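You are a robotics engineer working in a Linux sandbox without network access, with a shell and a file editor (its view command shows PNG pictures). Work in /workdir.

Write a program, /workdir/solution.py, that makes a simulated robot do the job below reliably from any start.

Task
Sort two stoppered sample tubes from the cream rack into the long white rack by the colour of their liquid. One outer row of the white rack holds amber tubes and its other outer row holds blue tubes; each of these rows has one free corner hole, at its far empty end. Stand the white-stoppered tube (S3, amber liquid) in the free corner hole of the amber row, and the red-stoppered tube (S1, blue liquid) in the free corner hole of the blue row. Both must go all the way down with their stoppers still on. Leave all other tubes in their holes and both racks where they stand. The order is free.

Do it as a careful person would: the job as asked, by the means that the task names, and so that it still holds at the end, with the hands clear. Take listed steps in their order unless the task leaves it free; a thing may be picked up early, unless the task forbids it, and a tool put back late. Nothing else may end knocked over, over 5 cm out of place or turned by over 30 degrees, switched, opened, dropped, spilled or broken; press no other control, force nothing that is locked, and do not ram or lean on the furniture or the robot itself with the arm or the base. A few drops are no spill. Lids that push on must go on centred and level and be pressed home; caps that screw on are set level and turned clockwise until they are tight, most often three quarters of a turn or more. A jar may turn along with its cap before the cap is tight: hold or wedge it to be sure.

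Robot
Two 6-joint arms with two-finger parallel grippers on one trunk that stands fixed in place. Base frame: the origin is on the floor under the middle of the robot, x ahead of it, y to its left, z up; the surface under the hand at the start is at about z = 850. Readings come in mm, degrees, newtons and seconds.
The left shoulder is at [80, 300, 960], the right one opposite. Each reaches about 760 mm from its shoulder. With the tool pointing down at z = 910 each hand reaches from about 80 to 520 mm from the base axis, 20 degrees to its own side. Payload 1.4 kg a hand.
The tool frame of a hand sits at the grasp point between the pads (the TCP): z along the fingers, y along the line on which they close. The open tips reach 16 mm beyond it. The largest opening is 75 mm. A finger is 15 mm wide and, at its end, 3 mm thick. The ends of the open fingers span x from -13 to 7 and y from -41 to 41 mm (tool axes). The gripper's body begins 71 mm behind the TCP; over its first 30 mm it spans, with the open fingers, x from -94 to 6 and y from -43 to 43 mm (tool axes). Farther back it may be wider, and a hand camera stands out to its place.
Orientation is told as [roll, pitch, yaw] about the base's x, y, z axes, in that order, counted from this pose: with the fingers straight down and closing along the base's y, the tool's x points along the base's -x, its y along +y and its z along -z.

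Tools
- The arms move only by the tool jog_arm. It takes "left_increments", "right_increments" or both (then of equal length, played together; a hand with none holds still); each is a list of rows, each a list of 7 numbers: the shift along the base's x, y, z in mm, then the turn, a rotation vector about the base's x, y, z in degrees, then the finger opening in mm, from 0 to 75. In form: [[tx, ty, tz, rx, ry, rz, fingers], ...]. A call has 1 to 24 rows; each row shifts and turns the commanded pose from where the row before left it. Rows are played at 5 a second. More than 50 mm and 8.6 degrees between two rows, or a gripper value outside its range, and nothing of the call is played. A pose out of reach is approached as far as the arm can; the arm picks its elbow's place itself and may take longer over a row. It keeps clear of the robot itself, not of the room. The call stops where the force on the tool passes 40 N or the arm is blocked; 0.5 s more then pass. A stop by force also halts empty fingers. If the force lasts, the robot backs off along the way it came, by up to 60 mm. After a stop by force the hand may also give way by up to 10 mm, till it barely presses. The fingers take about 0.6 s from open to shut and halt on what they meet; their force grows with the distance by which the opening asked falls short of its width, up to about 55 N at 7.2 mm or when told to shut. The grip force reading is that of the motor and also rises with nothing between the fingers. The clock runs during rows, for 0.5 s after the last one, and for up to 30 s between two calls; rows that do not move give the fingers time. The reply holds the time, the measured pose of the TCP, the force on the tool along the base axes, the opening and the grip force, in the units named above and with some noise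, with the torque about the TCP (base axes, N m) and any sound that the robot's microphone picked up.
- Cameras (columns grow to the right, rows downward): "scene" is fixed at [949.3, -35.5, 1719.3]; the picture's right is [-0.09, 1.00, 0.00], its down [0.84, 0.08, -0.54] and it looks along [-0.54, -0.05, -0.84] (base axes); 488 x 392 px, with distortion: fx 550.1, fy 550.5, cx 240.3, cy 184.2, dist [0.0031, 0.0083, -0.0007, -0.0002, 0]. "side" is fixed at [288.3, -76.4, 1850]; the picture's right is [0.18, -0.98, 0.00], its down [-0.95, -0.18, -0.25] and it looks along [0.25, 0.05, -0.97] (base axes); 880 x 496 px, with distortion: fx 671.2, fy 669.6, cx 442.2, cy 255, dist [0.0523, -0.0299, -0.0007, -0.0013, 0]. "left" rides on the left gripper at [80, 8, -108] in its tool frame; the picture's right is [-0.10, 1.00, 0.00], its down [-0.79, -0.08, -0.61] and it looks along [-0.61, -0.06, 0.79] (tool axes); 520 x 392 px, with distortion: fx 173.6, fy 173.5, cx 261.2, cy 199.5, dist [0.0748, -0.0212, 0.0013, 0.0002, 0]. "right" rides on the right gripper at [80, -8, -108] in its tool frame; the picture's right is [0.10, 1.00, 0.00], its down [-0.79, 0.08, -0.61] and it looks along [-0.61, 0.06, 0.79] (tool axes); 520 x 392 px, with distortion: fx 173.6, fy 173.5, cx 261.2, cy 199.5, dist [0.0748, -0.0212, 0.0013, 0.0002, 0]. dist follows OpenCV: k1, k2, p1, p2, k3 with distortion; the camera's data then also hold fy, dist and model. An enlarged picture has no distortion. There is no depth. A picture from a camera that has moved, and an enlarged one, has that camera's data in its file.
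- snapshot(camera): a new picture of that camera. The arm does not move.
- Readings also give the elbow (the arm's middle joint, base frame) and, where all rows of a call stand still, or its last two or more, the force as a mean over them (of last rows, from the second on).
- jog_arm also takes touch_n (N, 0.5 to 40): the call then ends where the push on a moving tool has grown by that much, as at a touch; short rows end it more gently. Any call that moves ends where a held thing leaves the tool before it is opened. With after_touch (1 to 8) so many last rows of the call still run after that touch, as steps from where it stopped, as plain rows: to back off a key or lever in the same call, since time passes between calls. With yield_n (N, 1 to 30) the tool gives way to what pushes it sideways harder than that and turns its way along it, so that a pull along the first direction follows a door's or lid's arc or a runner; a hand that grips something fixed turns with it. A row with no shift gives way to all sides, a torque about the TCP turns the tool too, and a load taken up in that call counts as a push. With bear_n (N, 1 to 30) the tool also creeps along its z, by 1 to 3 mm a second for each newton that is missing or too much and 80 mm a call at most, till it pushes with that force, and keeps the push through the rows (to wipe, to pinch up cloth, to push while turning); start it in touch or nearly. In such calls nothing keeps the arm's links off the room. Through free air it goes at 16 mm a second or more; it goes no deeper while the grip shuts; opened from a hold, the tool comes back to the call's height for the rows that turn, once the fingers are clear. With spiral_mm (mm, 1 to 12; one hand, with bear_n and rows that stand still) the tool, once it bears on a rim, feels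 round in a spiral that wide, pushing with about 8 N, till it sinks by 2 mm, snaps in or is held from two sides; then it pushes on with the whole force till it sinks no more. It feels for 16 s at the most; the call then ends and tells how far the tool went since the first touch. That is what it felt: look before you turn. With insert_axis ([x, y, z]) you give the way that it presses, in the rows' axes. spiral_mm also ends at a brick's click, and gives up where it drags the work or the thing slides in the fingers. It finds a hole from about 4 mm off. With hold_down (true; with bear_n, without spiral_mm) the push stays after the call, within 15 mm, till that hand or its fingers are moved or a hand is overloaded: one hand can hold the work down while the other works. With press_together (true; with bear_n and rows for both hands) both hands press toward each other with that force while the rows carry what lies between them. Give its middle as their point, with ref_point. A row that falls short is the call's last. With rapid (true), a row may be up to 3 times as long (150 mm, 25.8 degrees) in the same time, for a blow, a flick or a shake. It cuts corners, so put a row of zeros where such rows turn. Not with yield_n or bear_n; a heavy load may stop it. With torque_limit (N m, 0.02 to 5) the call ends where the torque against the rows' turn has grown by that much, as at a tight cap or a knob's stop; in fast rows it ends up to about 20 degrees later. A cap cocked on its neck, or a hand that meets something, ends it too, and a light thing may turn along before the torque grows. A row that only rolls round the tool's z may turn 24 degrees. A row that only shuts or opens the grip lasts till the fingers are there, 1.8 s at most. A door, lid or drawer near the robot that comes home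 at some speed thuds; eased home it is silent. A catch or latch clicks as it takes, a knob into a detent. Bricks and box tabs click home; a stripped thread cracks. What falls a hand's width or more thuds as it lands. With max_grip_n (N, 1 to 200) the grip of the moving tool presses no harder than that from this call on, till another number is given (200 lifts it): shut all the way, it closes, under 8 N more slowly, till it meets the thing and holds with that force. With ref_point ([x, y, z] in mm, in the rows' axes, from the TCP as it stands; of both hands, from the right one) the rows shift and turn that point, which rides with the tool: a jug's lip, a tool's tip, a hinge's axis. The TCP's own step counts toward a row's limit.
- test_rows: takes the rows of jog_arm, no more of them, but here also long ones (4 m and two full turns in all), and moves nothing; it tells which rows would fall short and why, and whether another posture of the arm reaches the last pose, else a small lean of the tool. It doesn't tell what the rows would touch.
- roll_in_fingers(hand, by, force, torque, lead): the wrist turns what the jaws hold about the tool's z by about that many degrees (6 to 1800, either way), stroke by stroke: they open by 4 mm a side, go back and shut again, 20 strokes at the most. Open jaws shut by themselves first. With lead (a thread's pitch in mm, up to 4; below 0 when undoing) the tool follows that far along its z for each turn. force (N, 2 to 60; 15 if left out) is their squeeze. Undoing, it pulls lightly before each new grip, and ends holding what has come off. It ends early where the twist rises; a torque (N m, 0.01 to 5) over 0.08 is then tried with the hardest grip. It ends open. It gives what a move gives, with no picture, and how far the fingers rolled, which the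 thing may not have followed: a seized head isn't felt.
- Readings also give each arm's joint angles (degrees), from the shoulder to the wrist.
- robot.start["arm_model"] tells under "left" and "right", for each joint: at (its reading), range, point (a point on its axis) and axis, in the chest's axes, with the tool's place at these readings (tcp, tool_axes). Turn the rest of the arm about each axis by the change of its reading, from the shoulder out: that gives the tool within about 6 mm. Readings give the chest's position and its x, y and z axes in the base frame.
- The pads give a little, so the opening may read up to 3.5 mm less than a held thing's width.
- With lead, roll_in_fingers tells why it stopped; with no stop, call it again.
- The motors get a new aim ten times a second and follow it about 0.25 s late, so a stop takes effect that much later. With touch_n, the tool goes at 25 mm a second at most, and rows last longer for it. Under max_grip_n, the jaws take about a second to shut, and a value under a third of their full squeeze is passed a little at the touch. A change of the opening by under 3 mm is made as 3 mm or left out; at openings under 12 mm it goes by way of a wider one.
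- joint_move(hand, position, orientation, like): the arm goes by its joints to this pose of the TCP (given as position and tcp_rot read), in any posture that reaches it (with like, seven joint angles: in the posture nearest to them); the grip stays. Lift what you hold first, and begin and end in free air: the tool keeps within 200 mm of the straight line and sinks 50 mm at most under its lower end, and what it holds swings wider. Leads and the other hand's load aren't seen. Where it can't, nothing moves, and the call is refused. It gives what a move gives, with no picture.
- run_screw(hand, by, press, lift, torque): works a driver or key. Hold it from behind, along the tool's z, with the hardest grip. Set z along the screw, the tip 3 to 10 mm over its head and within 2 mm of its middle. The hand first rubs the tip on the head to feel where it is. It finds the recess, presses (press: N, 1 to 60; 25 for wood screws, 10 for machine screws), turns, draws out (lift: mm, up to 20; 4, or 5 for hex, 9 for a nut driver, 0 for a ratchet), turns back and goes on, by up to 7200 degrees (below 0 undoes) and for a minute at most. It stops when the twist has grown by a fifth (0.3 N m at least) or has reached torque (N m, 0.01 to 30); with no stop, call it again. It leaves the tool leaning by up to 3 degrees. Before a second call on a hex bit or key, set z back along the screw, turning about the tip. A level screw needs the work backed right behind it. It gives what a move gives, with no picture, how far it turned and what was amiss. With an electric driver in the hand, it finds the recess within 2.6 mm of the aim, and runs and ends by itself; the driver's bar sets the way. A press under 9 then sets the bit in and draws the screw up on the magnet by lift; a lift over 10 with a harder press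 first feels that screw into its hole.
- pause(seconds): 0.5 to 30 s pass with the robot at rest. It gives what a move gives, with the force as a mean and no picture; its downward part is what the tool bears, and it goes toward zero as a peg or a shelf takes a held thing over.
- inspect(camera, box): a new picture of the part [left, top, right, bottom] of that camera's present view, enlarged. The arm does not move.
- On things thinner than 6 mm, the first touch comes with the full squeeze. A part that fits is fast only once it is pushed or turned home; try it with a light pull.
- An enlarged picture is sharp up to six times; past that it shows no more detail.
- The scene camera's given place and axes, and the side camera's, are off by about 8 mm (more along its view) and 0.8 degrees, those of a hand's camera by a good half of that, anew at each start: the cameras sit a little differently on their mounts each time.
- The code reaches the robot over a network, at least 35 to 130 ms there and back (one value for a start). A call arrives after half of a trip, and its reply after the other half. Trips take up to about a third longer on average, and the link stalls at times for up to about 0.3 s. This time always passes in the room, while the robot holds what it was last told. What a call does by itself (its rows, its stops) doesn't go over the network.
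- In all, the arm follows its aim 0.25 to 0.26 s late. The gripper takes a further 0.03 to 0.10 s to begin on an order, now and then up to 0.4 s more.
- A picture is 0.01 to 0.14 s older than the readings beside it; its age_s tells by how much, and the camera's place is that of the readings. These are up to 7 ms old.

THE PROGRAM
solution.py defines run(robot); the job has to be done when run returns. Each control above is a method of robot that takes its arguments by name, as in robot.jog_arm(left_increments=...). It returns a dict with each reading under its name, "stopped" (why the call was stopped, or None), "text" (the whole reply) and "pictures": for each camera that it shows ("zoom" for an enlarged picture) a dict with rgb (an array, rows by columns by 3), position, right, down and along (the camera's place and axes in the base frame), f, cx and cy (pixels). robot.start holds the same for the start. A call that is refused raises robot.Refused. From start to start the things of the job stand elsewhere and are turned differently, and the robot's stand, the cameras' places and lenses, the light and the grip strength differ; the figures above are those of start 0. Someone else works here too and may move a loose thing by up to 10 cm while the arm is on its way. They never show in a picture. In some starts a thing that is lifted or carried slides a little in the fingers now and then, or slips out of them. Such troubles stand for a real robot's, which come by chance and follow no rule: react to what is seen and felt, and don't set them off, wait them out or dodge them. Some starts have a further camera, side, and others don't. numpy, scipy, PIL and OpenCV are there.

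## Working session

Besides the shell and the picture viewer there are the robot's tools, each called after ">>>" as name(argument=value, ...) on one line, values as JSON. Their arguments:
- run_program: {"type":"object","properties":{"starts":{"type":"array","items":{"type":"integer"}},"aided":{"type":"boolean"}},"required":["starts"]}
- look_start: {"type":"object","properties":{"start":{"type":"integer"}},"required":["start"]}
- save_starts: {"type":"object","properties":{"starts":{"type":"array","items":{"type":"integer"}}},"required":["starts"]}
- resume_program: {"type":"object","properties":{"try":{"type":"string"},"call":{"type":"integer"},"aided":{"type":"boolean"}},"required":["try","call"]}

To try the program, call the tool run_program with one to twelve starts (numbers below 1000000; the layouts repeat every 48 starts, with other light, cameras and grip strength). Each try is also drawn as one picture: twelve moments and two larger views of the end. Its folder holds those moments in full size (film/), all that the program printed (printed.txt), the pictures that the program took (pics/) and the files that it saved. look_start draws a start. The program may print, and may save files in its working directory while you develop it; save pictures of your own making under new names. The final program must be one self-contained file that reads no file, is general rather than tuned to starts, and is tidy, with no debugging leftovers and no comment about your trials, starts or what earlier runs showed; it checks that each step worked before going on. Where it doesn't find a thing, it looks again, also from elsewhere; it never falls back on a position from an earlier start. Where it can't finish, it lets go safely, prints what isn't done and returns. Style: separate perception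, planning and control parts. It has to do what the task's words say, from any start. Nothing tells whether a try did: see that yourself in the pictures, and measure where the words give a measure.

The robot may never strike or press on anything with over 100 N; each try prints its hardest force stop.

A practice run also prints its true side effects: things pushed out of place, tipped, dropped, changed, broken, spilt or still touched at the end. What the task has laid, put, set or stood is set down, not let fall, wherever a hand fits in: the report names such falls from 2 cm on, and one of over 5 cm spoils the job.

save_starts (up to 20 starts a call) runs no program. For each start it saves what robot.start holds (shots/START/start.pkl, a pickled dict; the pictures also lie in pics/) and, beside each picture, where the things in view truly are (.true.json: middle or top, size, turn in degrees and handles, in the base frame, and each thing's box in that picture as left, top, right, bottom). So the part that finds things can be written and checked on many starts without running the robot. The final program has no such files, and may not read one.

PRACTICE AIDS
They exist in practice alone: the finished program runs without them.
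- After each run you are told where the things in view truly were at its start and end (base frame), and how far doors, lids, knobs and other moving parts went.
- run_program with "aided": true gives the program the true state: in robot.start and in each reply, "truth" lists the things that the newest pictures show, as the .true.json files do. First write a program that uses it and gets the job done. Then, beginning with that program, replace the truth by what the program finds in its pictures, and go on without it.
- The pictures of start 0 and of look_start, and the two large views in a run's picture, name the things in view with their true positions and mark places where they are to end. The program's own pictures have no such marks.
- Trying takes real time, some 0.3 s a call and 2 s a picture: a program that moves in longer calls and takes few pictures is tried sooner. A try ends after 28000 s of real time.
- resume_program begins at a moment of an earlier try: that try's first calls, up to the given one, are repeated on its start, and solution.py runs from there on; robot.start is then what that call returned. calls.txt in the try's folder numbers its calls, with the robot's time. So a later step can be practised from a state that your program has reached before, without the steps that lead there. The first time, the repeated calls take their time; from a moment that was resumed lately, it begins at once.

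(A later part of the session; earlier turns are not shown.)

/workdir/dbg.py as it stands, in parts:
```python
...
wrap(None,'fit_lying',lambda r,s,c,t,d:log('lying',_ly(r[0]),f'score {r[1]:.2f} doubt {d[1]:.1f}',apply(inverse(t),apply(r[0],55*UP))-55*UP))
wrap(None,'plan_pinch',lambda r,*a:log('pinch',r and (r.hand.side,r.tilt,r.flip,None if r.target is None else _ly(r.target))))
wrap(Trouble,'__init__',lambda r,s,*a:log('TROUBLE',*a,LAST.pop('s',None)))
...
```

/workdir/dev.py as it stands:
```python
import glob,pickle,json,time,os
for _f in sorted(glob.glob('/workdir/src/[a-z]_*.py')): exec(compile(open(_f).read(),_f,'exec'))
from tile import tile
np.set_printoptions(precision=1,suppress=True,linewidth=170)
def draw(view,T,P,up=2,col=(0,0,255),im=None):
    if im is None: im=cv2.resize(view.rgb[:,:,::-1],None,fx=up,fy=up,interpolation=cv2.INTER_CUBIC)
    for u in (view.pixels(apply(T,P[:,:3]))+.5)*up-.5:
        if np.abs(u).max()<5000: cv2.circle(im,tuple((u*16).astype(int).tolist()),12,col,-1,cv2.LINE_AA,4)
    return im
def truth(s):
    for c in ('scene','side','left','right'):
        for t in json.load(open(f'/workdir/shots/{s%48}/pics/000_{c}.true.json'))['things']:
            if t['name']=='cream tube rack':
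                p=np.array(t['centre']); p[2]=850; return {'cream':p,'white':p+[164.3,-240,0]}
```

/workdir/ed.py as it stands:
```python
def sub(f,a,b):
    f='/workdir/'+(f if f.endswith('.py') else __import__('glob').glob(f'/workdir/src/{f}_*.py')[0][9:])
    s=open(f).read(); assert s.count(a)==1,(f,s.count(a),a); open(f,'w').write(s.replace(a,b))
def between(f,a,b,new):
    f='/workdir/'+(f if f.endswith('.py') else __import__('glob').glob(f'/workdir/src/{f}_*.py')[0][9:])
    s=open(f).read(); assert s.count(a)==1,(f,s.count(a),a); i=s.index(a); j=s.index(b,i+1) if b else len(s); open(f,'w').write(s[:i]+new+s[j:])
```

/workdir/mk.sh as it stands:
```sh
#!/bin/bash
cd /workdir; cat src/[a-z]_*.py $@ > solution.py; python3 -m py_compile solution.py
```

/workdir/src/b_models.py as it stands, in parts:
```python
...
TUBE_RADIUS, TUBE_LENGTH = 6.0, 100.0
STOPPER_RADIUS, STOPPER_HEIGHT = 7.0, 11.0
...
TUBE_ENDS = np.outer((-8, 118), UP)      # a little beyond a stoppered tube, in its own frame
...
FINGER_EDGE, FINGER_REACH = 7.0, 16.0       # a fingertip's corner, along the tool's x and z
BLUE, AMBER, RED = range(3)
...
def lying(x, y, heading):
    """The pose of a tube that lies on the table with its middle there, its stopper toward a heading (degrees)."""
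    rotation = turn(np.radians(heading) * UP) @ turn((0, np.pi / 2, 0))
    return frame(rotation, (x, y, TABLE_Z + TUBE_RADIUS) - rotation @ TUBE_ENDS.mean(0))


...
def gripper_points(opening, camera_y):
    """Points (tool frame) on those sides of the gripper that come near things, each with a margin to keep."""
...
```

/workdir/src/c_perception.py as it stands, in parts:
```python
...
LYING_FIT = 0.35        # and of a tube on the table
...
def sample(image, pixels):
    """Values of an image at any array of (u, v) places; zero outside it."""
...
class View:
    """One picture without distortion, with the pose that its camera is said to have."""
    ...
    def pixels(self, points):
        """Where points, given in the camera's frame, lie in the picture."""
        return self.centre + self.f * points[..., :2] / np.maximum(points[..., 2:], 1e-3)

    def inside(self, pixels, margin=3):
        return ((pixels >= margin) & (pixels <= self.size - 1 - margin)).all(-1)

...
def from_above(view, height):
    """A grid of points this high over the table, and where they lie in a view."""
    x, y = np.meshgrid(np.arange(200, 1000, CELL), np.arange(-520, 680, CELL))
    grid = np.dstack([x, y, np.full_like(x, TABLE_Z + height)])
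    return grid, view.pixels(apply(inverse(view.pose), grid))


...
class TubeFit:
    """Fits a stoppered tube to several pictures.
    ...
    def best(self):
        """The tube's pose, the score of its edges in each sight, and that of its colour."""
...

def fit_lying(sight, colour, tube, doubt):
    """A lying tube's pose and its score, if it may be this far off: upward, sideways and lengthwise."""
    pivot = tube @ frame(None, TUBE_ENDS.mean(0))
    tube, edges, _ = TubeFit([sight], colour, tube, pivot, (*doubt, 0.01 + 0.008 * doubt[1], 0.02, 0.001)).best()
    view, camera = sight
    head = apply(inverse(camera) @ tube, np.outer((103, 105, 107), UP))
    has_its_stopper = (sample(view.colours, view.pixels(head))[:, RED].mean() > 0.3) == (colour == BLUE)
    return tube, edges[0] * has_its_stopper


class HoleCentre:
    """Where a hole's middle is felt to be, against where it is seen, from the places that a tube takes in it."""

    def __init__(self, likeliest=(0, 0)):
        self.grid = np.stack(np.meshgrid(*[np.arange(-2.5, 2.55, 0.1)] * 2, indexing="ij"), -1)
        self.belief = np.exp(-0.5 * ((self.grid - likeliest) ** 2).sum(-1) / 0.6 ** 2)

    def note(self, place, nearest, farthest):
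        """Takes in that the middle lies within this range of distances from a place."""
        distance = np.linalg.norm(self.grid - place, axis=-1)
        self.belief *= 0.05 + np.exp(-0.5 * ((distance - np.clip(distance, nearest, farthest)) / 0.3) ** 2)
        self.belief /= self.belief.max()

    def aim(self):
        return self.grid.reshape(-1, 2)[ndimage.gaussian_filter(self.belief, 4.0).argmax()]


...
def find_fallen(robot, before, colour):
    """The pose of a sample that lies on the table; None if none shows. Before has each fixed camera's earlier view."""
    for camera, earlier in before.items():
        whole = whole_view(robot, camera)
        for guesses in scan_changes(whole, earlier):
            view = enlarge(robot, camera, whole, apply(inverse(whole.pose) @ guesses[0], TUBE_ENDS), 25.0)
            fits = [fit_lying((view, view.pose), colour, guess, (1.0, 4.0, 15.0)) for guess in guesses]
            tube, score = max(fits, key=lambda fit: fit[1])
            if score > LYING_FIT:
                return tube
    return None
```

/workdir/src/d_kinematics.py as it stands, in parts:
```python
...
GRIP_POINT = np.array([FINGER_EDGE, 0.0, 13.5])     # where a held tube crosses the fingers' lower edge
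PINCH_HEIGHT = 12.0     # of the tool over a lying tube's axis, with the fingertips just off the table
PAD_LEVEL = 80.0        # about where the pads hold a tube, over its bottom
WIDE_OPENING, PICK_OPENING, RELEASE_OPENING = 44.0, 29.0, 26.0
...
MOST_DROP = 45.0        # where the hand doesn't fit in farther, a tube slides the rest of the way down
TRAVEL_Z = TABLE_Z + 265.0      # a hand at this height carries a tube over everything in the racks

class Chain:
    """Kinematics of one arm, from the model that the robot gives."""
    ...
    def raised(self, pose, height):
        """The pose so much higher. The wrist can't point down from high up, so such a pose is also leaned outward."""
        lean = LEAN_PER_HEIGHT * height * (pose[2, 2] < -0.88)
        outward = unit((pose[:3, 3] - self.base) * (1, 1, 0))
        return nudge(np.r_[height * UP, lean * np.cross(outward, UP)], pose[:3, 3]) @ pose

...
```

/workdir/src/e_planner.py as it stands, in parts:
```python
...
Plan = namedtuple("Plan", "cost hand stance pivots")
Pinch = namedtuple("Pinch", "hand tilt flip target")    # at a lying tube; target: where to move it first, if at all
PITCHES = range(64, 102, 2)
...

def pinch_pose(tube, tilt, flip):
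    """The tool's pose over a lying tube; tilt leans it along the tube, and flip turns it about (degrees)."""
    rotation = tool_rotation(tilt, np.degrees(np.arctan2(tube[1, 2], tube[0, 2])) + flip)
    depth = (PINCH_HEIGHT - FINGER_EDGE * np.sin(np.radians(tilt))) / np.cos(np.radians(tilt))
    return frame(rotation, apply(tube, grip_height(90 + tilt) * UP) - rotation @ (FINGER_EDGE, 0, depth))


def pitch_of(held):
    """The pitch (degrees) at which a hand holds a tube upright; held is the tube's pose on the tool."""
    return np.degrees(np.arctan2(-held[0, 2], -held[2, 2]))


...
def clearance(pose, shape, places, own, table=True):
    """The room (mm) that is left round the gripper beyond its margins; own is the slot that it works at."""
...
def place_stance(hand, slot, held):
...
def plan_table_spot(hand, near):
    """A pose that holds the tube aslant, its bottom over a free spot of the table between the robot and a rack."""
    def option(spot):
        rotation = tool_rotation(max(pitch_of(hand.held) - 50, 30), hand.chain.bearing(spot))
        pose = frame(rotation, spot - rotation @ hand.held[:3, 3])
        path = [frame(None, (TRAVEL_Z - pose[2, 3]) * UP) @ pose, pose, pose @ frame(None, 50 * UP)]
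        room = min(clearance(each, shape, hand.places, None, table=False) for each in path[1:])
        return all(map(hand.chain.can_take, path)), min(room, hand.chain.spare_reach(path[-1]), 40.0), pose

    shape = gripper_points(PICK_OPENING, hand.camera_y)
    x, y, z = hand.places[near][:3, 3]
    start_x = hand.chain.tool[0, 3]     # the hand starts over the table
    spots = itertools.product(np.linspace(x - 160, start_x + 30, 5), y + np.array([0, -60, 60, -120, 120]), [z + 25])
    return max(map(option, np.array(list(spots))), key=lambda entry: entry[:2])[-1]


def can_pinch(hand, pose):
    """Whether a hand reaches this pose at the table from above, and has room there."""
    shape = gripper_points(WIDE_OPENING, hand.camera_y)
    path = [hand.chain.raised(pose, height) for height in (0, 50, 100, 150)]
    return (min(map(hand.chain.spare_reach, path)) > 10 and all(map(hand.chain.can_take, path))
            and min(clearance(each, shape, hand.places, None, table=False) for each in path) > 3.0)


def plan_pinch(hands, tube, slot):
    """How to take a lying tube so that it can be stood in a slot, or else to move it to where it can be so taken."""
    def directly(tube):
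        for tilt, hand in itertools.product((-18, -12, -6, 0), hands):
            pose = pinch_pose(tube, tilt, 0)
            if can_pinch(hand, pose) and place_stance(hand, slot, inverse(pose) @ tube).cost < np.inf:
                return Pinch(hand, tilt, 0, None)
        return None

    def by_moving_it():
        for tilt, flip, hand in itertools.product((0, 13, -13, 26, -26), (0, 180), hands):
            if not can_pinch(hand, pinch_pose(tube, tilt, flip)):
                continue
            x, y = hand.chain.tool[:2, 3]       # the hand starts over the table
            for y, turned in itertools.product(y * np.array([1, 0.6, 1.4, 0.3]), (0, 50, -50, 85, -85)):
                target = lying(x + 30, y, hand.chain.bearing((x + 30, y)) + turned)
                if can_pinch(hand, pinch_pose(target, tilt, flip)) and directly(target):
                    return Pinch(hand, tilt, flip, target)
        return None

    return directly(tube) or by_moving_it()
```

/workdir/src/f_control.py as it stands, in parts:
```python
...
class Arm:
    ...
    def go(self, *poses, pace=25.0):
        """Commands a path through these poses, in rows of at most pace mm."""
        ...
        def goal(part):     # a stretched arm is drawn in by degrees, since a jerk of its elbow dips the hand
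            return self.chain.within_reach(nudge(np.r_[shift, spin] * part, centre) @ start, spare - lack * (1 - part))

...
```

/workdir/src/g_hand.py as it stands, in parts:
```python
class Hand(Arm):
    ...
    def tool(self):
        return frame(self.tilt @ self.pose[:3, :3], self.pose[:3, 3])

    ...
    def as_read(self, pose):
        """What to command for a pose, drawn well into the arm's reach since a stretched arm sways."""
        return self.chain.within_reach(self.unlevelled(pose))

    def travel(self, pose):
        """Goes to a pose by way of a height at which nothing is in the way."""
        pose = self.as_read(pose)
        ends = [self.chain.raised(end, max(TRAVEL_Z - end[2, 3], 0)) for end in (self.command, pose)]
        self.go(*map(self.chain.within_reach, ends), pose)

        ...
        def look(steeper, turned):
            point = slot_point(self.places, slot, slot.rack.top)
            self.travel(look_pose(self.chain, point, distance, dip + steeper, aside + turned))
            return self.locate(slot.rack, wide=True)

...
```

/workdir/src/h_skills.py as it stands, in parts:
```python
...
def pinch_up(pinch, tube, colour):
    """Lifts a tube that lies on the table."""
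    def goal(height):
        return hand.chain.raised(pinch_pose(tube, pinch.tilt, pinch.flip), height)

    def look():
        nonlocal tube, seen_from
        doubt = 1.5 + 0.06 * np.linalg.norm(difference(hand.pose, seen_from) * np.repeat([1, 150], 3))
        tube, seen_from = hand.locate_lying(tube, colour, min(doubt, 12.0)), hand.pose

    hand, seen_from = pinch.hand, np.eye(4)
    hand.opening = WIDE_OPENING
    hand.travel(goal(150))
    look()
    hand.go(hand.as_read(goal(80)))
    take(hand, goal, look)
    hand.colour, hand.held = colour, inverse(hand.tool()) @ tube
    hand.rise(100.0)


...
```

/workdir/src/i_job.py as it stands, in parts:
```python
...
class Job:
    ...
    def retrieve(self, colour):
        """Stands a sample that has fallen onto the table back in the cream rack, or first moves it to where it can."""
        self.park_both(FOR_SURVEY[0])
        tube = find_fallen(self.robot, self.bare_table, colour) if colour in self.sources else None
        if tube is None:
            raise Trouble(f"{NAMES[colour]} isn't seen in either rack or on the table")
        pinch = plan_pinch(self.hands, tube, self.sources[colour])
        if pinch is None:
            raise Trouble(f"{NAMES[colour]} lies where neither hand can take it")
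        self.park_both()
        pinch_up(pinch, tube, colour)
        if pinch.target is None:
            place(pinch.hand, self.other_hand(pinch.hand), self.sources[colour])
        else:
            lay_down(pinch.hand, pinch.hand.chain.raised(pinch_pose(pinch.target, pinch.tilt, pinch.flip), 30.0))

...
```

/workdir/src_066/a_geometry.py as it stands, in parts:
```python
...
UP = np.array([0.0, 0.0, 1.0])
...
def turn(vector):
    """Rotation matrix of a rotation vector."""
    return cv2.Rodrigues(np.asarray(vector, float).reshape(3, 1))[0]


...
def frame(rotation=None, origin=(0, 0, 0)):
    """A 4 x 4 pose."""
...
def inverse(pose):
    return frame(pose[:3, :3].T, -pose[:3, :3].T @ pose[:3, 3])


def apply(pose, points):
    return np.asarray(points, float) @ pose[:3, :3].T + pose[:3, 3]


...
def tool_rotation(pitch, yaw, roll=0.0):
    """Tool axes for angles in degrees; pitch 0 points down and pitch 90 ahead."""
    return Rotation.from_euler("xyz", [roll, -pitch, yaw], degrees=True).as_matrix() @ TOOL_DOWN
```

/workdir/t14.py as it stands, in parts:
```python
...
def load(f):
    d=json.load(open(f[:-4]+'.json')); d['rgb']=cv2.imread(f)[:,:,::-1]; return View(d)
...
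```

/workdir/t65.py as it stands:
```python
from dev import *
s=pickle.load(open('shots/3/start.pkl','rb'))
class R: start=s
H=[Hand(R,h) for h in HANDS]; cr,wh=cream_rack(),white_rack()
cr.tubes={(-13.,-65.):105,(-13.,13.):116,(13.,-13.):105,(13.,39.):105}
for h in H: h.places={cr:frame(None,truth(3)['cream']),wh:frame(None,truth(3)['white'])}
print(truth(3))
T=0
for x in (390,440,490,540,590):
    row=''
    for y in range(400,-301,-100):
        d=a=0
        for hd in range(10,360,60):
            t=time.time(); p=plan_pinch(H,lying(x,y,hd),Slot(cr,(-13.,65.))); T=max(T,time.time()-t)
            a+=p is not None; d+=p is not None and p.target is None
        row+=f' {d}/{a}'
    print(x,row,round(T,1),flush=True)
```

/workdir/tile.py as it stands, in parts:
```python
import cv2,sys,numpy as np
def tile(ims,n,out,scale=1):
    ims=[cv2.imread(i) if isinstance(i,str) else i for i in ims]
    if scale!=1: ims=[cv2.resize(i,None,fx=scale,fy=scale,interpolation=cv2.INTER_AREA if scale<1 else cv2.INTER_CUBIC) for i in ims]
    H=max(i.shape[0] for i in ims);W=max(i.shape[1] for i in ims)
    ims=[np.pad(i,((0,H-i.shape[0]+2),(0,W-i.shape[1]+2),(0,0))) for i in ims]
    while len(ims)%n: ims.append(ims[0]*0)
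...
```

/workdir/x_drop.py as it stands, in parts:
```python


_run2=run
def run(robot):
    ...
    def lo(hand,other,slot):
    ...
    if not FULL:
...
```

View /workdir/v/a.png

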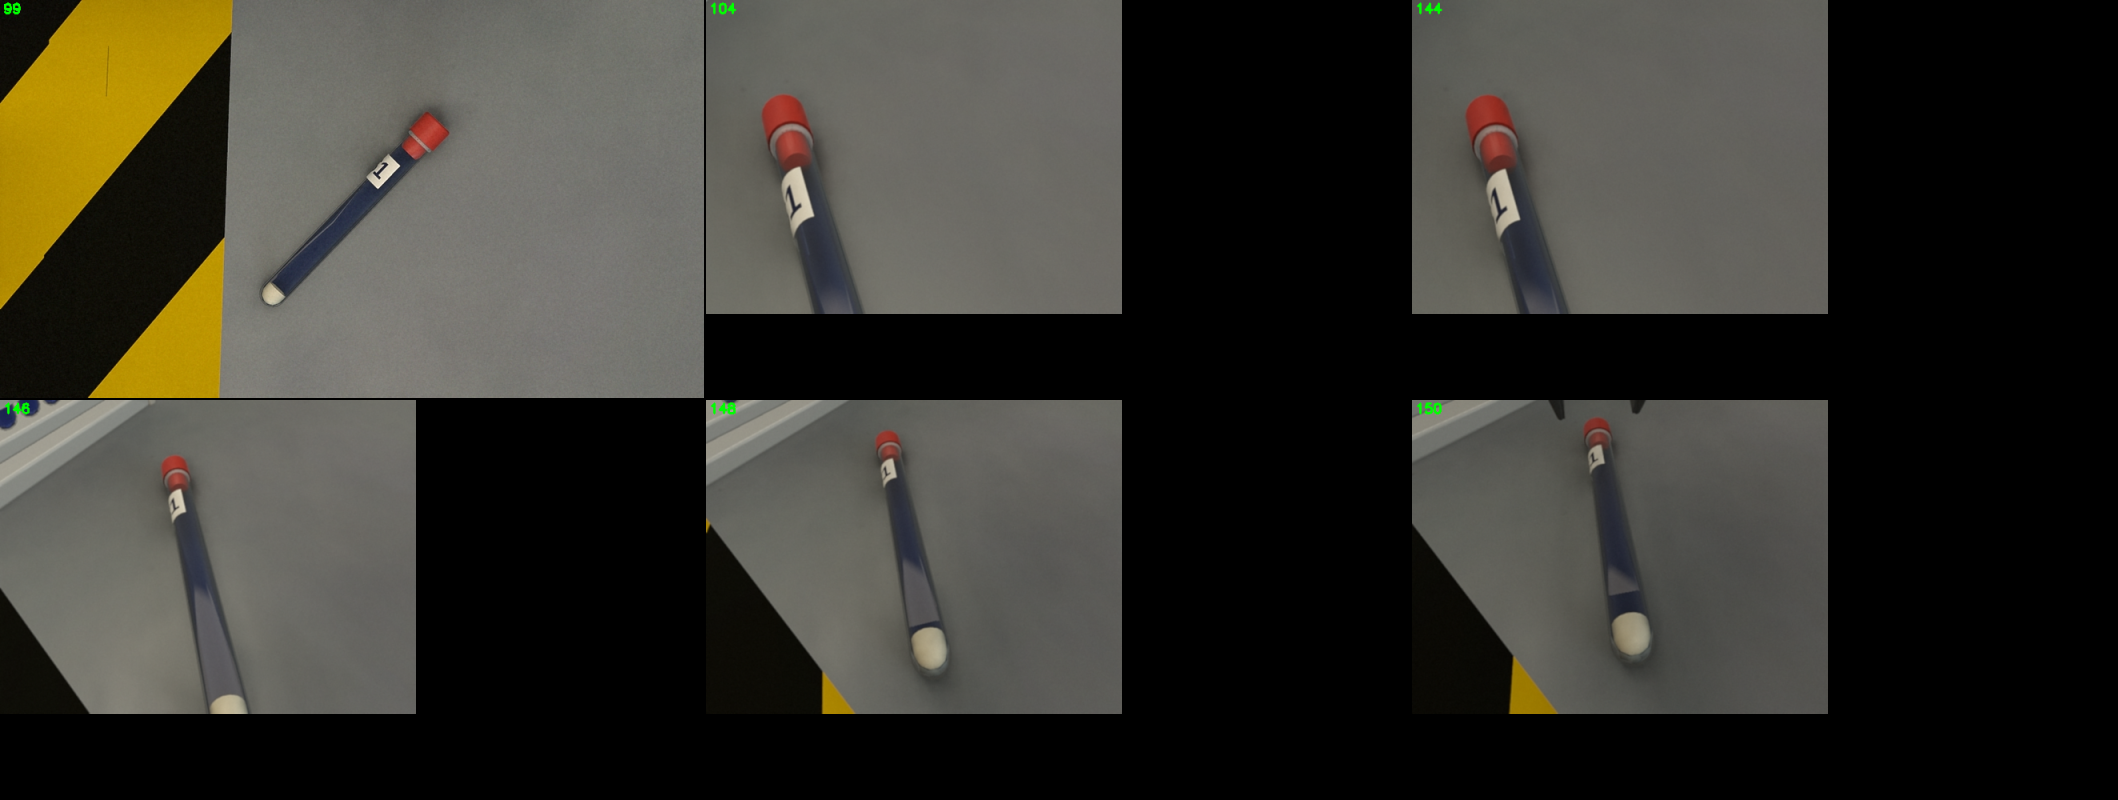

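```bash
cd /workdir; cat > t68.py <<'E'
from dev import *
for s in range(40):
    st=pickle.load(open(f'shots/{s}/start.pkl','rb'))
    print(s,np.array(st['left_position']).round(),np.array(st['right_position']).round(),Chain(st,'left').tool[:3,3].round(),truth(s)['cream'][:2],'side' in st['pictures'])
E
python3 t68.py; python3 -c "
import cv2,numpy as np
a=[cv2.resize(cv2.imread(f'/workdir/shots/{s}/pics/000_scene.png'),(488,392)) for s in (26,3,12,20)]
cv2.imwrite('/workdir/v/a.png',np.hstack(a))"
```

```text
0 [397. 300. 886.] [ 394. -300.  884.] [397. 300. 886.] [500.  97.] True
1 [398. 299. 886.] [ 398. -301.  885.] [398. 299. 886.] [572. 190.] True
2 [307. 300. 886.] [ 398. -301.  885.] [307. 300. 886.] [450. 233.] True
3 [398. 303. 885.] [ 398. -303.  884.] [398. 303. 885.] [546. 190.] True
4 [399. 303. 886.] [ 398. -298.  884.] [399. 303. 885.] [450.  63.] True
5 [397. 300. 886.] [ 396. -300.  884.] [397. 300. 886.] [624.  90.] True
6 [306. 298. 885.] [ 398. -303.  884.] [306. 298. 885.] [450. 263.] True
7 [187. 624. 887.] [ 394. -300.  885.] [187. 624. 887.] [450. 391.] True
8 [397. 297. 884.] [ 396. -298.  884.] [397. 297. 884.] [450. 142.] True
9 [398. 300. 886.] [ 397. -302.  884.] [398. 300. 886.] [396. 140.] True
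10 [399. 301. 886.] [ 398. -301.  885.] [399. 301. 886.] [450. 104.] True
11 [308. 301. 886.] [ 399. -301.  885.] [308. 301. 886.] [450. 201.] True
12 [311. 299. 888.] [ 397. -300.  885.] [311. 299. 888.] [500. 237.] True
13 [499. 301. 891.] [ 397. -300.  885.] [499. 301. 892.] [379. 190.] True
14 [308. 300. 885.] [ 398. -298.  885.] [307. 300. 885.] [450. 247.] True
15 [398. 300. 886.] [ 396. -303.  884.] [398. 300. 886.] [450. 117.] True
16 [306. 300. 885.] [ 397. -300.  884.] [306. 300. 885.] [450. 267.] True
17 [400. 302. 885.] [ 397. -302.  885.] [400. 302. 885.] [517.  90.] True
18 [397. 303. 885.] [ 398. -300.  885.] [397. 303. 885.] [450. 119.] True
19 [306. 300. 885.] [ 397. -300.  885.] [306. 300. 885.] [467. 190.] True
20 [398. 300. 886.] [ 394. -301.  885.] [398. 300. 886.] [450. 122.] True
21 [498. 304. 870.] [ 398. -301.  885.] [498. 304. 870.] [408. 190.] True
22 [396. 303. 885.] [ 397. -302.  884.] [396. 303. 885.] [450. 132.] True
23 [306. 302. 885.] [ 398. -298.  884.] [306. 302. 885.] [445. 240.] True
24 [397. 298. 887.] [ 398. -299.  885.] [396. 298. 887.] [450. 119.] True
25 [398. 300. 885.] [ 397. -303.  884.] [398. 300. 884.] [488. 140.] True
26 [187. 625. 887.] [ 396. -298.  884.] [186. 625. 887.] [450. 423.] True
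27 [397. 299. 886.] [ 398. -300.  884.] [397. 299. 886.] [625. 190.] True
28 [396. 299. 887.] [ 397. -303.  884.] [396. 299. 887.] [450. 126.] True
29 [400. 299. 884.] [ 398. -297.  884.] [400. 299. 884.] [543. 190.] True
30 [217. 613. 887.] [ 394. -299.  884.] [217. 613. 887.] [450. 325.] True
31 [398. 299. 886.] [ 399. -301.  885.] [398. 299. 886.] [587. 240.] True
32 [208. 617. 887.] [ 394. -299.  885.] [208. 617. 887.] [450. 344.] True
33 [499. 298. 891.] [ 398. -301.  884.] [499. 298. 891.] [387. 190.] True
34 [394. 300. 888.] [ 398. -303.  884.] [394. 300. 888.] [450. 145.] True
35 [398. 303. 886.] [ 396. -302.  884.] [398. 303. 886.] [580.  90.] True
36 [306. 299. 884.] [ 397. -302.  883.] [306. 299. 884.] [450. 262.] True
37 [396. 303. 886.] [ 398. -300.  885.] [397. 303. 886.] [621. 190.] True
38 [398. 300. 885.] [ 397. -303.  883.] [398. 300. 885.] [450. 147.] True
39 [394. 298. 889.] [ 397. -297.  884.] [394. 298. 889.] [552. 190.] True
```

View /workdir/v/a.png

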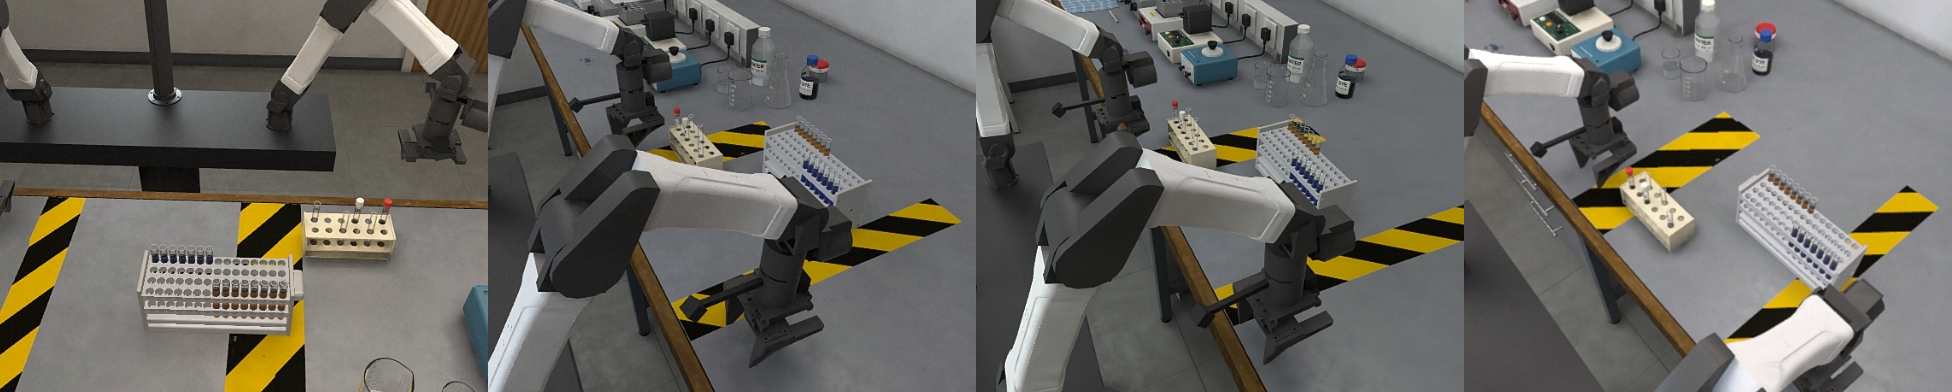

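```bash
cd /workdir; cat > t69.py <<'E'
from dev import *
o=[]
for s in range(40):
    st=pickle.load(open(f'shots/{s}/start.pkl','rb'))
    v=View(st['pictures']['side']); g,p=from_above(v,0); c=sample(v.rgb.astype(np.float32),p); ins=v.inside(p)
    r,gr,b=np.moveaxis(c,-1,0)
    wood=(r>1.25*gr)&(gr>1.25*b)&(r>35)&(r<2.2*gr)&(b>0.15*r)&ins
    prof=ndimage.uniform_filter1d(wood.mean(0),5); x=g[0,:,0]; k=np.argmax(prof*(x<560))
    o.append(f'{s}:{x[k]:.0f}({prof[k]:.2f}) c{truth(s)["cream"][0]:.0f}')
print('  '.join(o))
E
python3 t69.py
```

```text
0:364(0.72) c500  1:316(0.67) c572  2:328(0.61) c450  3:330(0.66) c546  4:322(0.58) c450  5:316(0.80) c624  6:330(0.74) c450  7:316(0.89) c450  8:324(0.79) c450  9:326(0.71) c396  10:314(0.73) c450  11:326(0.72) c450  12:364(0.00) c500  13:330(0.82) c379  14:322(0.55) c450  15:328(0.79) c450  16:322(0.71) c450  17:316(0.78) c517  18:330(0.75) c450  19:410(0.74) c467  20:310(0.77) c450  21:372(0.70) c408  22:328(0.66) c450  23:378(0.54) c445  24:318(0.69) c450  25:332(0.80) c488  26:314(0.94) c450  27:328(0.81) c625  28:312(0.76) c450  29:328(0.74) c543  30:330(0.91) c450  31:322(0.47) c587  32:332(0.75) c450  33:322(0.74) c387  34:324(0.76) c450  35:320(0.68) c580  36:334(0.80) c450  37:312(0.60) c621  38:314(0.81) c450  39:370(0.47) c552
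```

```bash
cd /workdir; cat > /tmp/e.py <<'E'
from ed import *
sub('d','''PINCH_HEIGHT = 12.0     # of the tool over a lying tube's axis, with the fingertips just off the table
''','')
sub('d','''TRAVEL_Z = ''','''NEAREST_SPOT = 430.0    # the least x at which a tube is set on the table, well back from its edge
TRAVEL_Z = ''')
sub('e','''Pinch = namedtuple("Pinch", "hand tilt flip target")    # at a lying tube; target: where to move it first, if at all''',
'''Pinch = namedtuple("Pinch", "hand grip target")         # at a lying tube; target: where to move it first, if at all''')
between('e','def pinch_pose(','def pitch_of(','''def pinch_grip(level, tilt, roll, flip=0):
    """The tool's pose in a lying tube's frame, with the fingertips on the table at this level of the tube.

    Tilt leans the tool along the tube, roll leans it across, and flip turns it about the vertical (degrees).
    """
    tube, rotation = lying(0, 0, 0), turn((np.radians(roll), 0, 0)) @ tool_rotation(tilt, flip)
    lowest_corner = np.abs(rotation[2, :2]) @ (FINGER_EDGE, PICK_OPENING / 2 + 3)
    tips = apply(tube, level * UP) + (lowest_corner + 0.5 - TUBE_RADIUS) * UP
    return inverse(tube) @ frame(rotation, tips - FINGER_REACH * rotation[:, 2])


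''')
sub('e','''    start_x = hand.chain.tool[0, 3]     # the hand starts over the table
    spots = itertools.product(np.linspace(x - 160, start_x + 30, 5), y''','''    spots = itertools.product(np.linspace(x - 160, NEAREST_SPOT, 5), y''')
between('e','def can_pinch(',None,'''def can_pinch(hand, pose):
    """Whether a hand reaches this pose at the table from above, and has room there."""
    shape = gripper_points(WIDE_OPENING, hand.camera_y)
    path = [hand.chain.raised(pose, height) for height in (0, 50, 100, 150)]
    return (min(map(hand.chain.spare_reach, path)) > 10
            and min(clearance(each, shape, hand.places, None, table=False) for each in path) > 3.0
            and all(map(hand.chain.can_take, path)))


def plan_pinch(hands, tube, slot):
    """How to take a lying tube so that it can be stood in a slot, or else to move it to where it can be so taken."""
    def directly(tube, roll=0):
        for tilt, hand in itertools.product((-18, -12, -6, 0), hands):
            grip = pinch_grip(PAD_LEVEL, tilt, roll)
            if can_pinch(hand, tube @ grip) and place_stance(hand, slot, inverse(grip)).cost < np.inf:
                return Pinch(hand, grip, None)
        return None

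    def by_moving_it(tube, roll):
        for tilt, level, flip, hand in itertools.product((0, 13, -13, 26, -26, 42), (50, 75, 25), (0, 180), hands):
            grip = pinch_grip(level, tilt, roll, flip)
            for target in targets if can_pinch(hand, tube @ grip) else ():
                if can_pinch(hand, target @ grip):
                    return Pinch(hand, grip, target)
        return None

    outline = np.array([(0, 0, z, 30) for z in range(0, 111, 10)], float)
    targets = [lying(NEAREST_SPOT + 20, y, heading) for heading in (0, 45, -45, 90, -90) for y in range(-400, 401, 100)]
    targets = [each for each in targets
               if clearance(each, outline, hands[0].places, None, table=False) > 0 and directly(each)]
    return next(filter(None, (way(tube, roll) for roll in (0, 12, -12) for way in (directly, by_moving_it))), None)
''')
sub('h','''        return hand.chain.raised(pinch_pose(tube, pinch.tilt, pinch.flip), height)''','''        return hand.chain.raised(tube @ pinch.grip, height)''')
sub('h','''    hand.travel(goal(150))
    look()
    hand.go(hand.as_read(goal(80)))''','''    hand.travel(goal(120))
    look()
    hand.go(hand.as_read(goal(75)))''')
sub('i','''pinch.hand.chain.raised(pinch_pose(pinch.target, pinch.tilt, pinch.flip), 30.0))''','''pinch.hand.chain.raised(pinch.target @ pinch.grip, 30.0))''')
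between('c','def fit_lying(','class HoleCentre','''def fit_lying(sight, colour, tube, doubt):
    """A lying tube's pose and its score, if it may be this far off: upward, sideways and lengthwise."""
    pivot = tube @ frame(None, TUBE_ENDS.mean(0))
    tube, edges, _ = TubeFit([sight], colour, tube, pivot, (*doubt, 0.01 + 0.008 * doubt[1], 0.02, 0.001)).best()
    return tube, edges[0]


def has_red_stopper(view, tube):
    """Whether a lying tube's stopper shows red in a fixed camera's view."""
    head = apply(tube, np.outer((103, 105, 107), UP)) + 0.7 * STOPPER_RADIUS * UP
    return sample(view.colours, view.pixels(apply(inverse(view.pose), head)))[:, RED].mean() > 0.3


''')
sub('c','''            if score > LYING_FIT:
                return tube''','''            if score > LYING_FIT and has_red_stopper(view, tube) == (colour == BLUE):
                return tube''')
E
PYTHONPATH=. python3 /tmp/e.py; sed -i "s/r and (r.hand.side,r.tilt,r.flip,/r and (r.hand.side,r.grip[:3,3],np.degrees(np.arcsin(r.grip[[2,1],2])),'flip',r.grip[2,0]>0,/" dbg.py; ./mk.sh; timeout 550 python3 t65.py
```

```text
{'cream': array([546., 190., 850.]), 'white': array([710.3, -50. , 850. ])}
390  5/6 5/6 4/6 4/6 5/6 4/6 5/6 5/6 1.8
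440  5/6 4/6 1/6 1/6 3/6 4/6 5/6 5/6 1.9
490  4/6 2/6 0/4 1/6 0/6 2/6 4/6 5/6 2.3
540  2/6 1/4 0/0 1/2 0/6 1/6 2/6 1/6 2.3
590  2/6 0/4 0/0 0/0 0/4 1/6 2/6 1/6 2.3
```

```bash
cd /workdir; echo "ATTEMPTS=7 if FULL else 5" >> x_drop.py; ./mk.sh dbg.py x_drop.py
```

```text
(no output)
```

>>> run_program(starts=[4803,4820,4826])

```text
start 4803: the program ran to its end; ended at 670 s after 395 calls; force stops 0; side effects: none; picture: runs/068_start4803/film.png
truly, at the start (base frame, mm): sample tube middle [533.0, 204.0, 905.0], turned -90.0 degrees; white rack back row hole 15 top [743.0, -156.0, 887.0], turned -90.0 degrees; sample tube middle [533.0, 256.0, 905.0], turned -90.0 degrees; white rack front row hole 1 top [677.0, 56.0, 887.0], turned -90.0 degrees; tube stopper middle [533.0, 256.0, 957.0], turned -90.0 degrees; glass test tube middle [558.0, 229.0, 905.0], turned -90.0 degrees; tube stopper middle [533.0, 204.0, 957.0], turned -90.0 degrees; cream tube rack middle [546.0, 190.0, 881.0], turned -90.0 degrees; glass test tube middle [558.0, 178.0, 905.0], turned -90.0 degrees; blank tube middle [533.0, 126.0, 905.0], turned -90.0 degrees; glass test tube middle [679.0, -156.0, 937.0], turned -90.0 degrees; glass test tube middle [679.0, -141.0, 937.0], turned -90.0 degrees; glass test tube middle [679.0, -126.0, 937.0], turned -90.0 degrees; glass test tube middle [679.0, -111.0, 937.0], turned -90.0 degrees; vortex mixer speed dial middle [578.0, 598.0, 883.0], turned to 0.0 degrees (shut 0.0, open 140.0); glass test tube middle [678.0, -95.0, 937.0], turned -90.0 degrees
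truly, at the end (base frame, mm): sample tube middle [531.0, 204.0, 905.0], turned -89.0 degrees; white rack back row hole 15 top [743.0, -156.0, 887.0], turned -90.0 degrees; sample tube middle [531.0, 255.0, 905.0], turned -41.0 degrees; white rack front row hole 1 top [677.0, 56.0, 887.0], turned -90.0 degrees; tube stopper middle [532.0, 205.0, 957.0], turned -89.0 degrees; tube stopper middle [532.0, 253.0, 957.0], turned -41.0 degrees; glass test tube middle [556.0, 229.0, 905.0], turned -89.0 degrees; glass test tube middle [556.0, 179.0, 905.0], turned -89.0 degrees; blank tube middle [532.0, 126.0, 905.0], turned -89.0 degrees; cream tube rack middle [544.0, 191.0, 881.0], turned -89.0 degrees; controller power switch middle [637.0, -594.0, 913.0], turned to -9.0 degrees (shut -9.0, open 9.0); glass test tube middle [743.0, 57.0, 937.0], turned -90.0 degrees; glass test tube middle [679.0, -156.0, 937.0], turned -90.0 degrees; glass test tube middle [743.0, 42.0, 937.0], turned -90.0 degrees; glass test tube middle [679.0, -141.0, 937.0], turned -90.0 degrees; glass test tube middle [743.0, 27.0, 937.0], turned -90.0 degrees
truly, parts that move: vortex mixer speed dial turns from 0 (shut) to 140 (open) degrees: 0 at the start, 0 to 0 on the way, 0 at the end; controller power switch turns from -9 (shut) to 9 (open) degrees: -9 at the start, -9 to -9 on the way, -9 at the end; vortex mixer mode dial turns from 0 (shut) to 100 (open) degrees: 50 at the start, 50 to 50 on the way, 50 at the end; controller test button slides from 0 (shut) to 2 (open) mm: -0 at the start, -0 to -0 on the way, -0 at the end; controller reset button slides from 0 (shut) to 2 (open) mm: -0 at the start, -0 to -0 on the way, -0 at the end; colorimeter filter dial turns from 0 (shut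) to 110 (open) degrees: 0 at the start, 0 to 0 on the way, 0 at the end; vortex mixer cup slides from 0 (shut) to 3 (open) mm: -0 at the start, -0 to -0 on the way, -0 at the end; colorimeter power switch turns from -9 (shut) to 9 (open) degrees: -9 at the start, -9 to -9 on the way, -9 at the end
forced drop
next round
back in the cream rack
nd of test')
                                                 ^^^^^^^^^^^^^^^^^^^^^^^^^^^^^^^^
SystemError: end of test

start 4820: the program ran to its end; ended at 244 s after 142 calls; force stops 0; side effects: spilled 40 ml or g; something was spilt; picture: runs/068_start4820/film.png
truly, at the start (base frame, mm): sample tube middle [437.0, 136.0, 905.0], turned -90.0 degrees; white rack back row hole 15 top [647.0, -225.0, 887.0], turned -90.0 degrees; sample tube middle [437.0, 188.0, 905.0], turned -90.0 degrees; white rack front row hole 1 top [581.0, -13.0, 887.0], turned -90.0 degrees; tube stopper middle [437.0, 188.0, 957.0], turned -90.0 degrees; glass test tube middle [462.0, 161.0, 905.0], turned -90.0 degrees; tube stopper middle [437.0, 136.0, 957.0], turned -90.0 degrees; cream tube rack middle [450.0, 122.0, 881.0], turned -90.0 degrees; glass test tube middle [462.0, 110.0, 905.0], turned -90.0 degrees; glass test tube middle [583.0, -225.0, 937.0], turned -90.0 degrees; glass test tube middle [583.0, -210.0, 937.0], turned -90.0 degrees; glass test tube middle [583.0, -195.0, 937.0], turned -90.0 degrees; glass test tube middle [583.0, -180.0, 937.0], turned -90.0 degrees; glass test tube middle [582.0, -164.0, 937.0], turned -90.0 degrees; glass test tube middle [582.0, -149.0, 937.0], turned -90.0 degrees; blank tube middle [437.0, 58.0, 905.0], turned -90.0 degrees
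truly, at the end (base frame, mm): sample tube middle [437.0, 136.0, 905.0], turned -90.0 degrees; white rack back row hole 15 top [649.0, -225.0, 887.0], turned -91.0 degrees; sample tube middle [484.0, -127.0, 856.0], turned -107.0 degrees; white rack front row hole 1 top [586.0, -12.0, 887.0], turned -91.0 degrees; glass test tube middle [584.0, -128.0, 938.0], turned -106.0 degrees; glass test tube middle [585.0, -147.0, 937.0], turned 180.0 degrees; glass test tube middle [586.0, -162.0, 941.0], turned -72.0 degrees; glass test tube middle [585.0, -180.0, 937.0], turned -113.0 degrees; glass test tube middle [585.0, -199.0, 937.0], turned -108.0 degrees; glass test tube middle [584.0, -214.0, 937.0], turned -73.0 degrees; tube stopper middle [534.0, -141.0, 857.0], turned -107.0 degrees; glass test tube middle [585.0, -226.0, 937.0], turned -145.0 degrees; white test tube rack middle [618.0, -110.0, 908.0], turned -91.0 degrees; glass test tube middle [650.0, -121.0, 938.0], turned -109.0 degrees; glass test tube middle [651.0, -108.0, 937.0], turned -73.0 degrees; glass test tube middle [650.0, -93.0, 937.0], turned -73.0 degrees
truly, parts that move: vortex mixer mode dial turns from 0 (shut) to 100 (open) degrees: 50 at the start, 50 to 50 on the way, 50 at the end; vortex mixer speed dial turns from 0 (shut) to 140 (open) degrees: 0 at the start, 0 to 0 on the way, 0 at the end; colorimeter filter dial turns from 0 (shut) to 110 (open) degrees: 0 at the start, 0 to 0 on the way, 0 at the end; controller test button slides from 0 (shut) to 2 (open) mm: -0 at the start, -0 to -0 on the way, -0 at the end; controller reset button slides from 0 (shut) to 2 (open) mm: -0 at the start, -0 to -0 on the way, -0 at the end; controller power switch turns from -9 (shut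) to 9 (open) degrees: -9 at the start, -9 to -9 on the way, -9 at the end; controller mode selector turns from 0 (shut) to 60 (open) degrees: 0 at the start, 0 to 0 on the way, 0 at the end; vortex mixer cup slides from 0 (shut) to 3 (open) mm: -0 at the start, -0 to -0 on the way, -0 at the end
forced drop
the hand doesn't come to rest at the tube
: raise SystemError('blow-up?')
                                    ^^^^^^^^^^^^^^^^^^^^^^^^^^^^^
SystemError: blow-up?

start 4826: the program ran to its end; ended at 631 s after 344 calls; force stops 0; side effects: none; picture: runs/068_start4826/film.png
truly, at the start (base frame, mm): sample tube middle [437.0, 437.0, 905.0], turned -90.0 degrees; white rack back row hole 15 top [647.0, 77.0, 887.0], turned -90.0 degrees; sample tube middle [437.0, 489.0, 905.0], turned -90.0 degrees; white rack front row hole 1 top [581.0, 289.0, 887.0], turned -90.0 degrees; tube stopper middle [437.0, 489.0, 957.0], turned -90.0 degrees; glass test tube middle [462.0, 462.0, 905.0], turned -90.0 degrees; tube stopper middle [437.0, 437.0, 957.0], turned -90.0 degrees; cream tube rack middle [450.0, 423.0, 881.0], turned -90.0 degrees; glass test tube middle [462.0, 411.0, 905.0], turned -90.0 degrees; controller power switch middle [637.0, -544.0, 913.0], turned to -9.0 degrees (shut -9.0, open 9.0); blank tube middle [437.0, 359.0, 905.0], turned -90.0 degrees; vortex mixer speed dial middle [578.0, 648.0, 883.0], turned to 0.0 degrees (shut 0.0, open 140.0); controller test button middle [635.0, -609.0, 909.0], slid to -0.0 (shut 0.0, open 2.0); vortex mixer mode dial middle [578.0, 703.0, 883.0], turned to 50.0 degrees (shut 0.0, open 100.0); glass test tube middle [583.0, 77.0, 937.0], turned -90.0 degrees; controller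 reset button middle [633.0, -654.0, 909.0], slid to -0.0 (shut 0.0, open 2.0)
truly, at the end (base frame, mm): sample tube middle [437.0, 436.0, 905.0], turned -90.0 degrees; white rack back row hole 15 top [647.0, 77.0, 887.0], turned -90.0 degrees; sample tube middle [469.0, 120.0, 856.0], turned -175.0 degrees; white rack front row hole 1 top [581.0, 289.0, 887.0], turned -90.0 degrees; tube stopper middle [437.0, 437.0, 957.0], turned -90.0 degrees; glass test tube middle [462.0, 462.0, 905.0], turned -90.0 degrees; glass test tube middle [462.0, 410.0, 905.0], turned -90.0 degrees; cream tube rack middle [450.0, 422.0, 881.0], turned -90.0 degrees; blank tube middle [437.0, 358.0, 905.0], turned -90.0 degrees; vortex mixer speed dial middle [578.0, 648.0, 883.0], turned to 0.0 degrees (shut 0.0, open 140.0); controller power switch middle [637.0, -544.0, 913.0], turned to -9.0 degrees (shut -9.0, open 9.0); vortex mixer mode dial middle [578.0, 703.0, 883.0], turned to 50.0 degrees (shut 0.0, open 100.0); vortex mixer cup middle [677.0, 675.0, 951.0], slid to -0.0 (shut 0.0, open 3.0); controller test button middle [635.0, -609.0, 909.0], slid to -0.0 (shut 0.0, open 2.0); vortex mixer middle [665.0, 675.0, 893.0], turned -90.0 degrees; controller reset button middle [633.0, -654.0, 909.0], slid to -0.0 (shut 0.0, open 2.0)
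truly, parts that move: controller power switch turns from -9 (shut) to 9 (open) degrees: -9 at the start, -9 to -9 on the way, -9 at the end; vortex mixer speed dial turns from 0 (shut) to 140 (open) degrees: 0 at the start, 0 to 0 on the way, 0 at the end; controller test button slides from 0 (shut) to 2 (open) mm: -0 at the start, -0 to -0 on the way, -0 at the end; vortex mixer mode dial turns from 0 (shut) to 100 (open) degrees: 50 at the start, 50 to 50 on the way, 50 at the end; controller reset button slides from 0 (shut) to 2 (open) mm: -0 at the start, -0 to -0 on the way, -0 at the end; colorimeter power switch turns from -9 (shut) to 9 (open) degrees: -9 at the start, -9 to -9 on the way, -9 at the end; colorimeter filter dial turns from 0 (shut) to 110 (open) degrees: 0 at the start, 0 to 0 on the way, 0 at the end; vortex mixer cup slides from 0 (shut) to 3 (open) mm: -0 at the start, -0 to -0 on the way, -0 at the end
forced drop
next round
the left arm was stopped: stopped in row 22 (left hand): the held thing left the tool; the commanded pose is now the measured one
the left arm was stopped: stopped in row 23 (left hand): the held thing left the tool; the commanded pose is now the measured one
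the left arm was stopped: stopped in row 22 (left hand): the held thing left the tool; the commanded pose is now the measured one
S1 (blue, red stopper) is NOT in its hole
S3 (amber, white stopper) is in its hole
```

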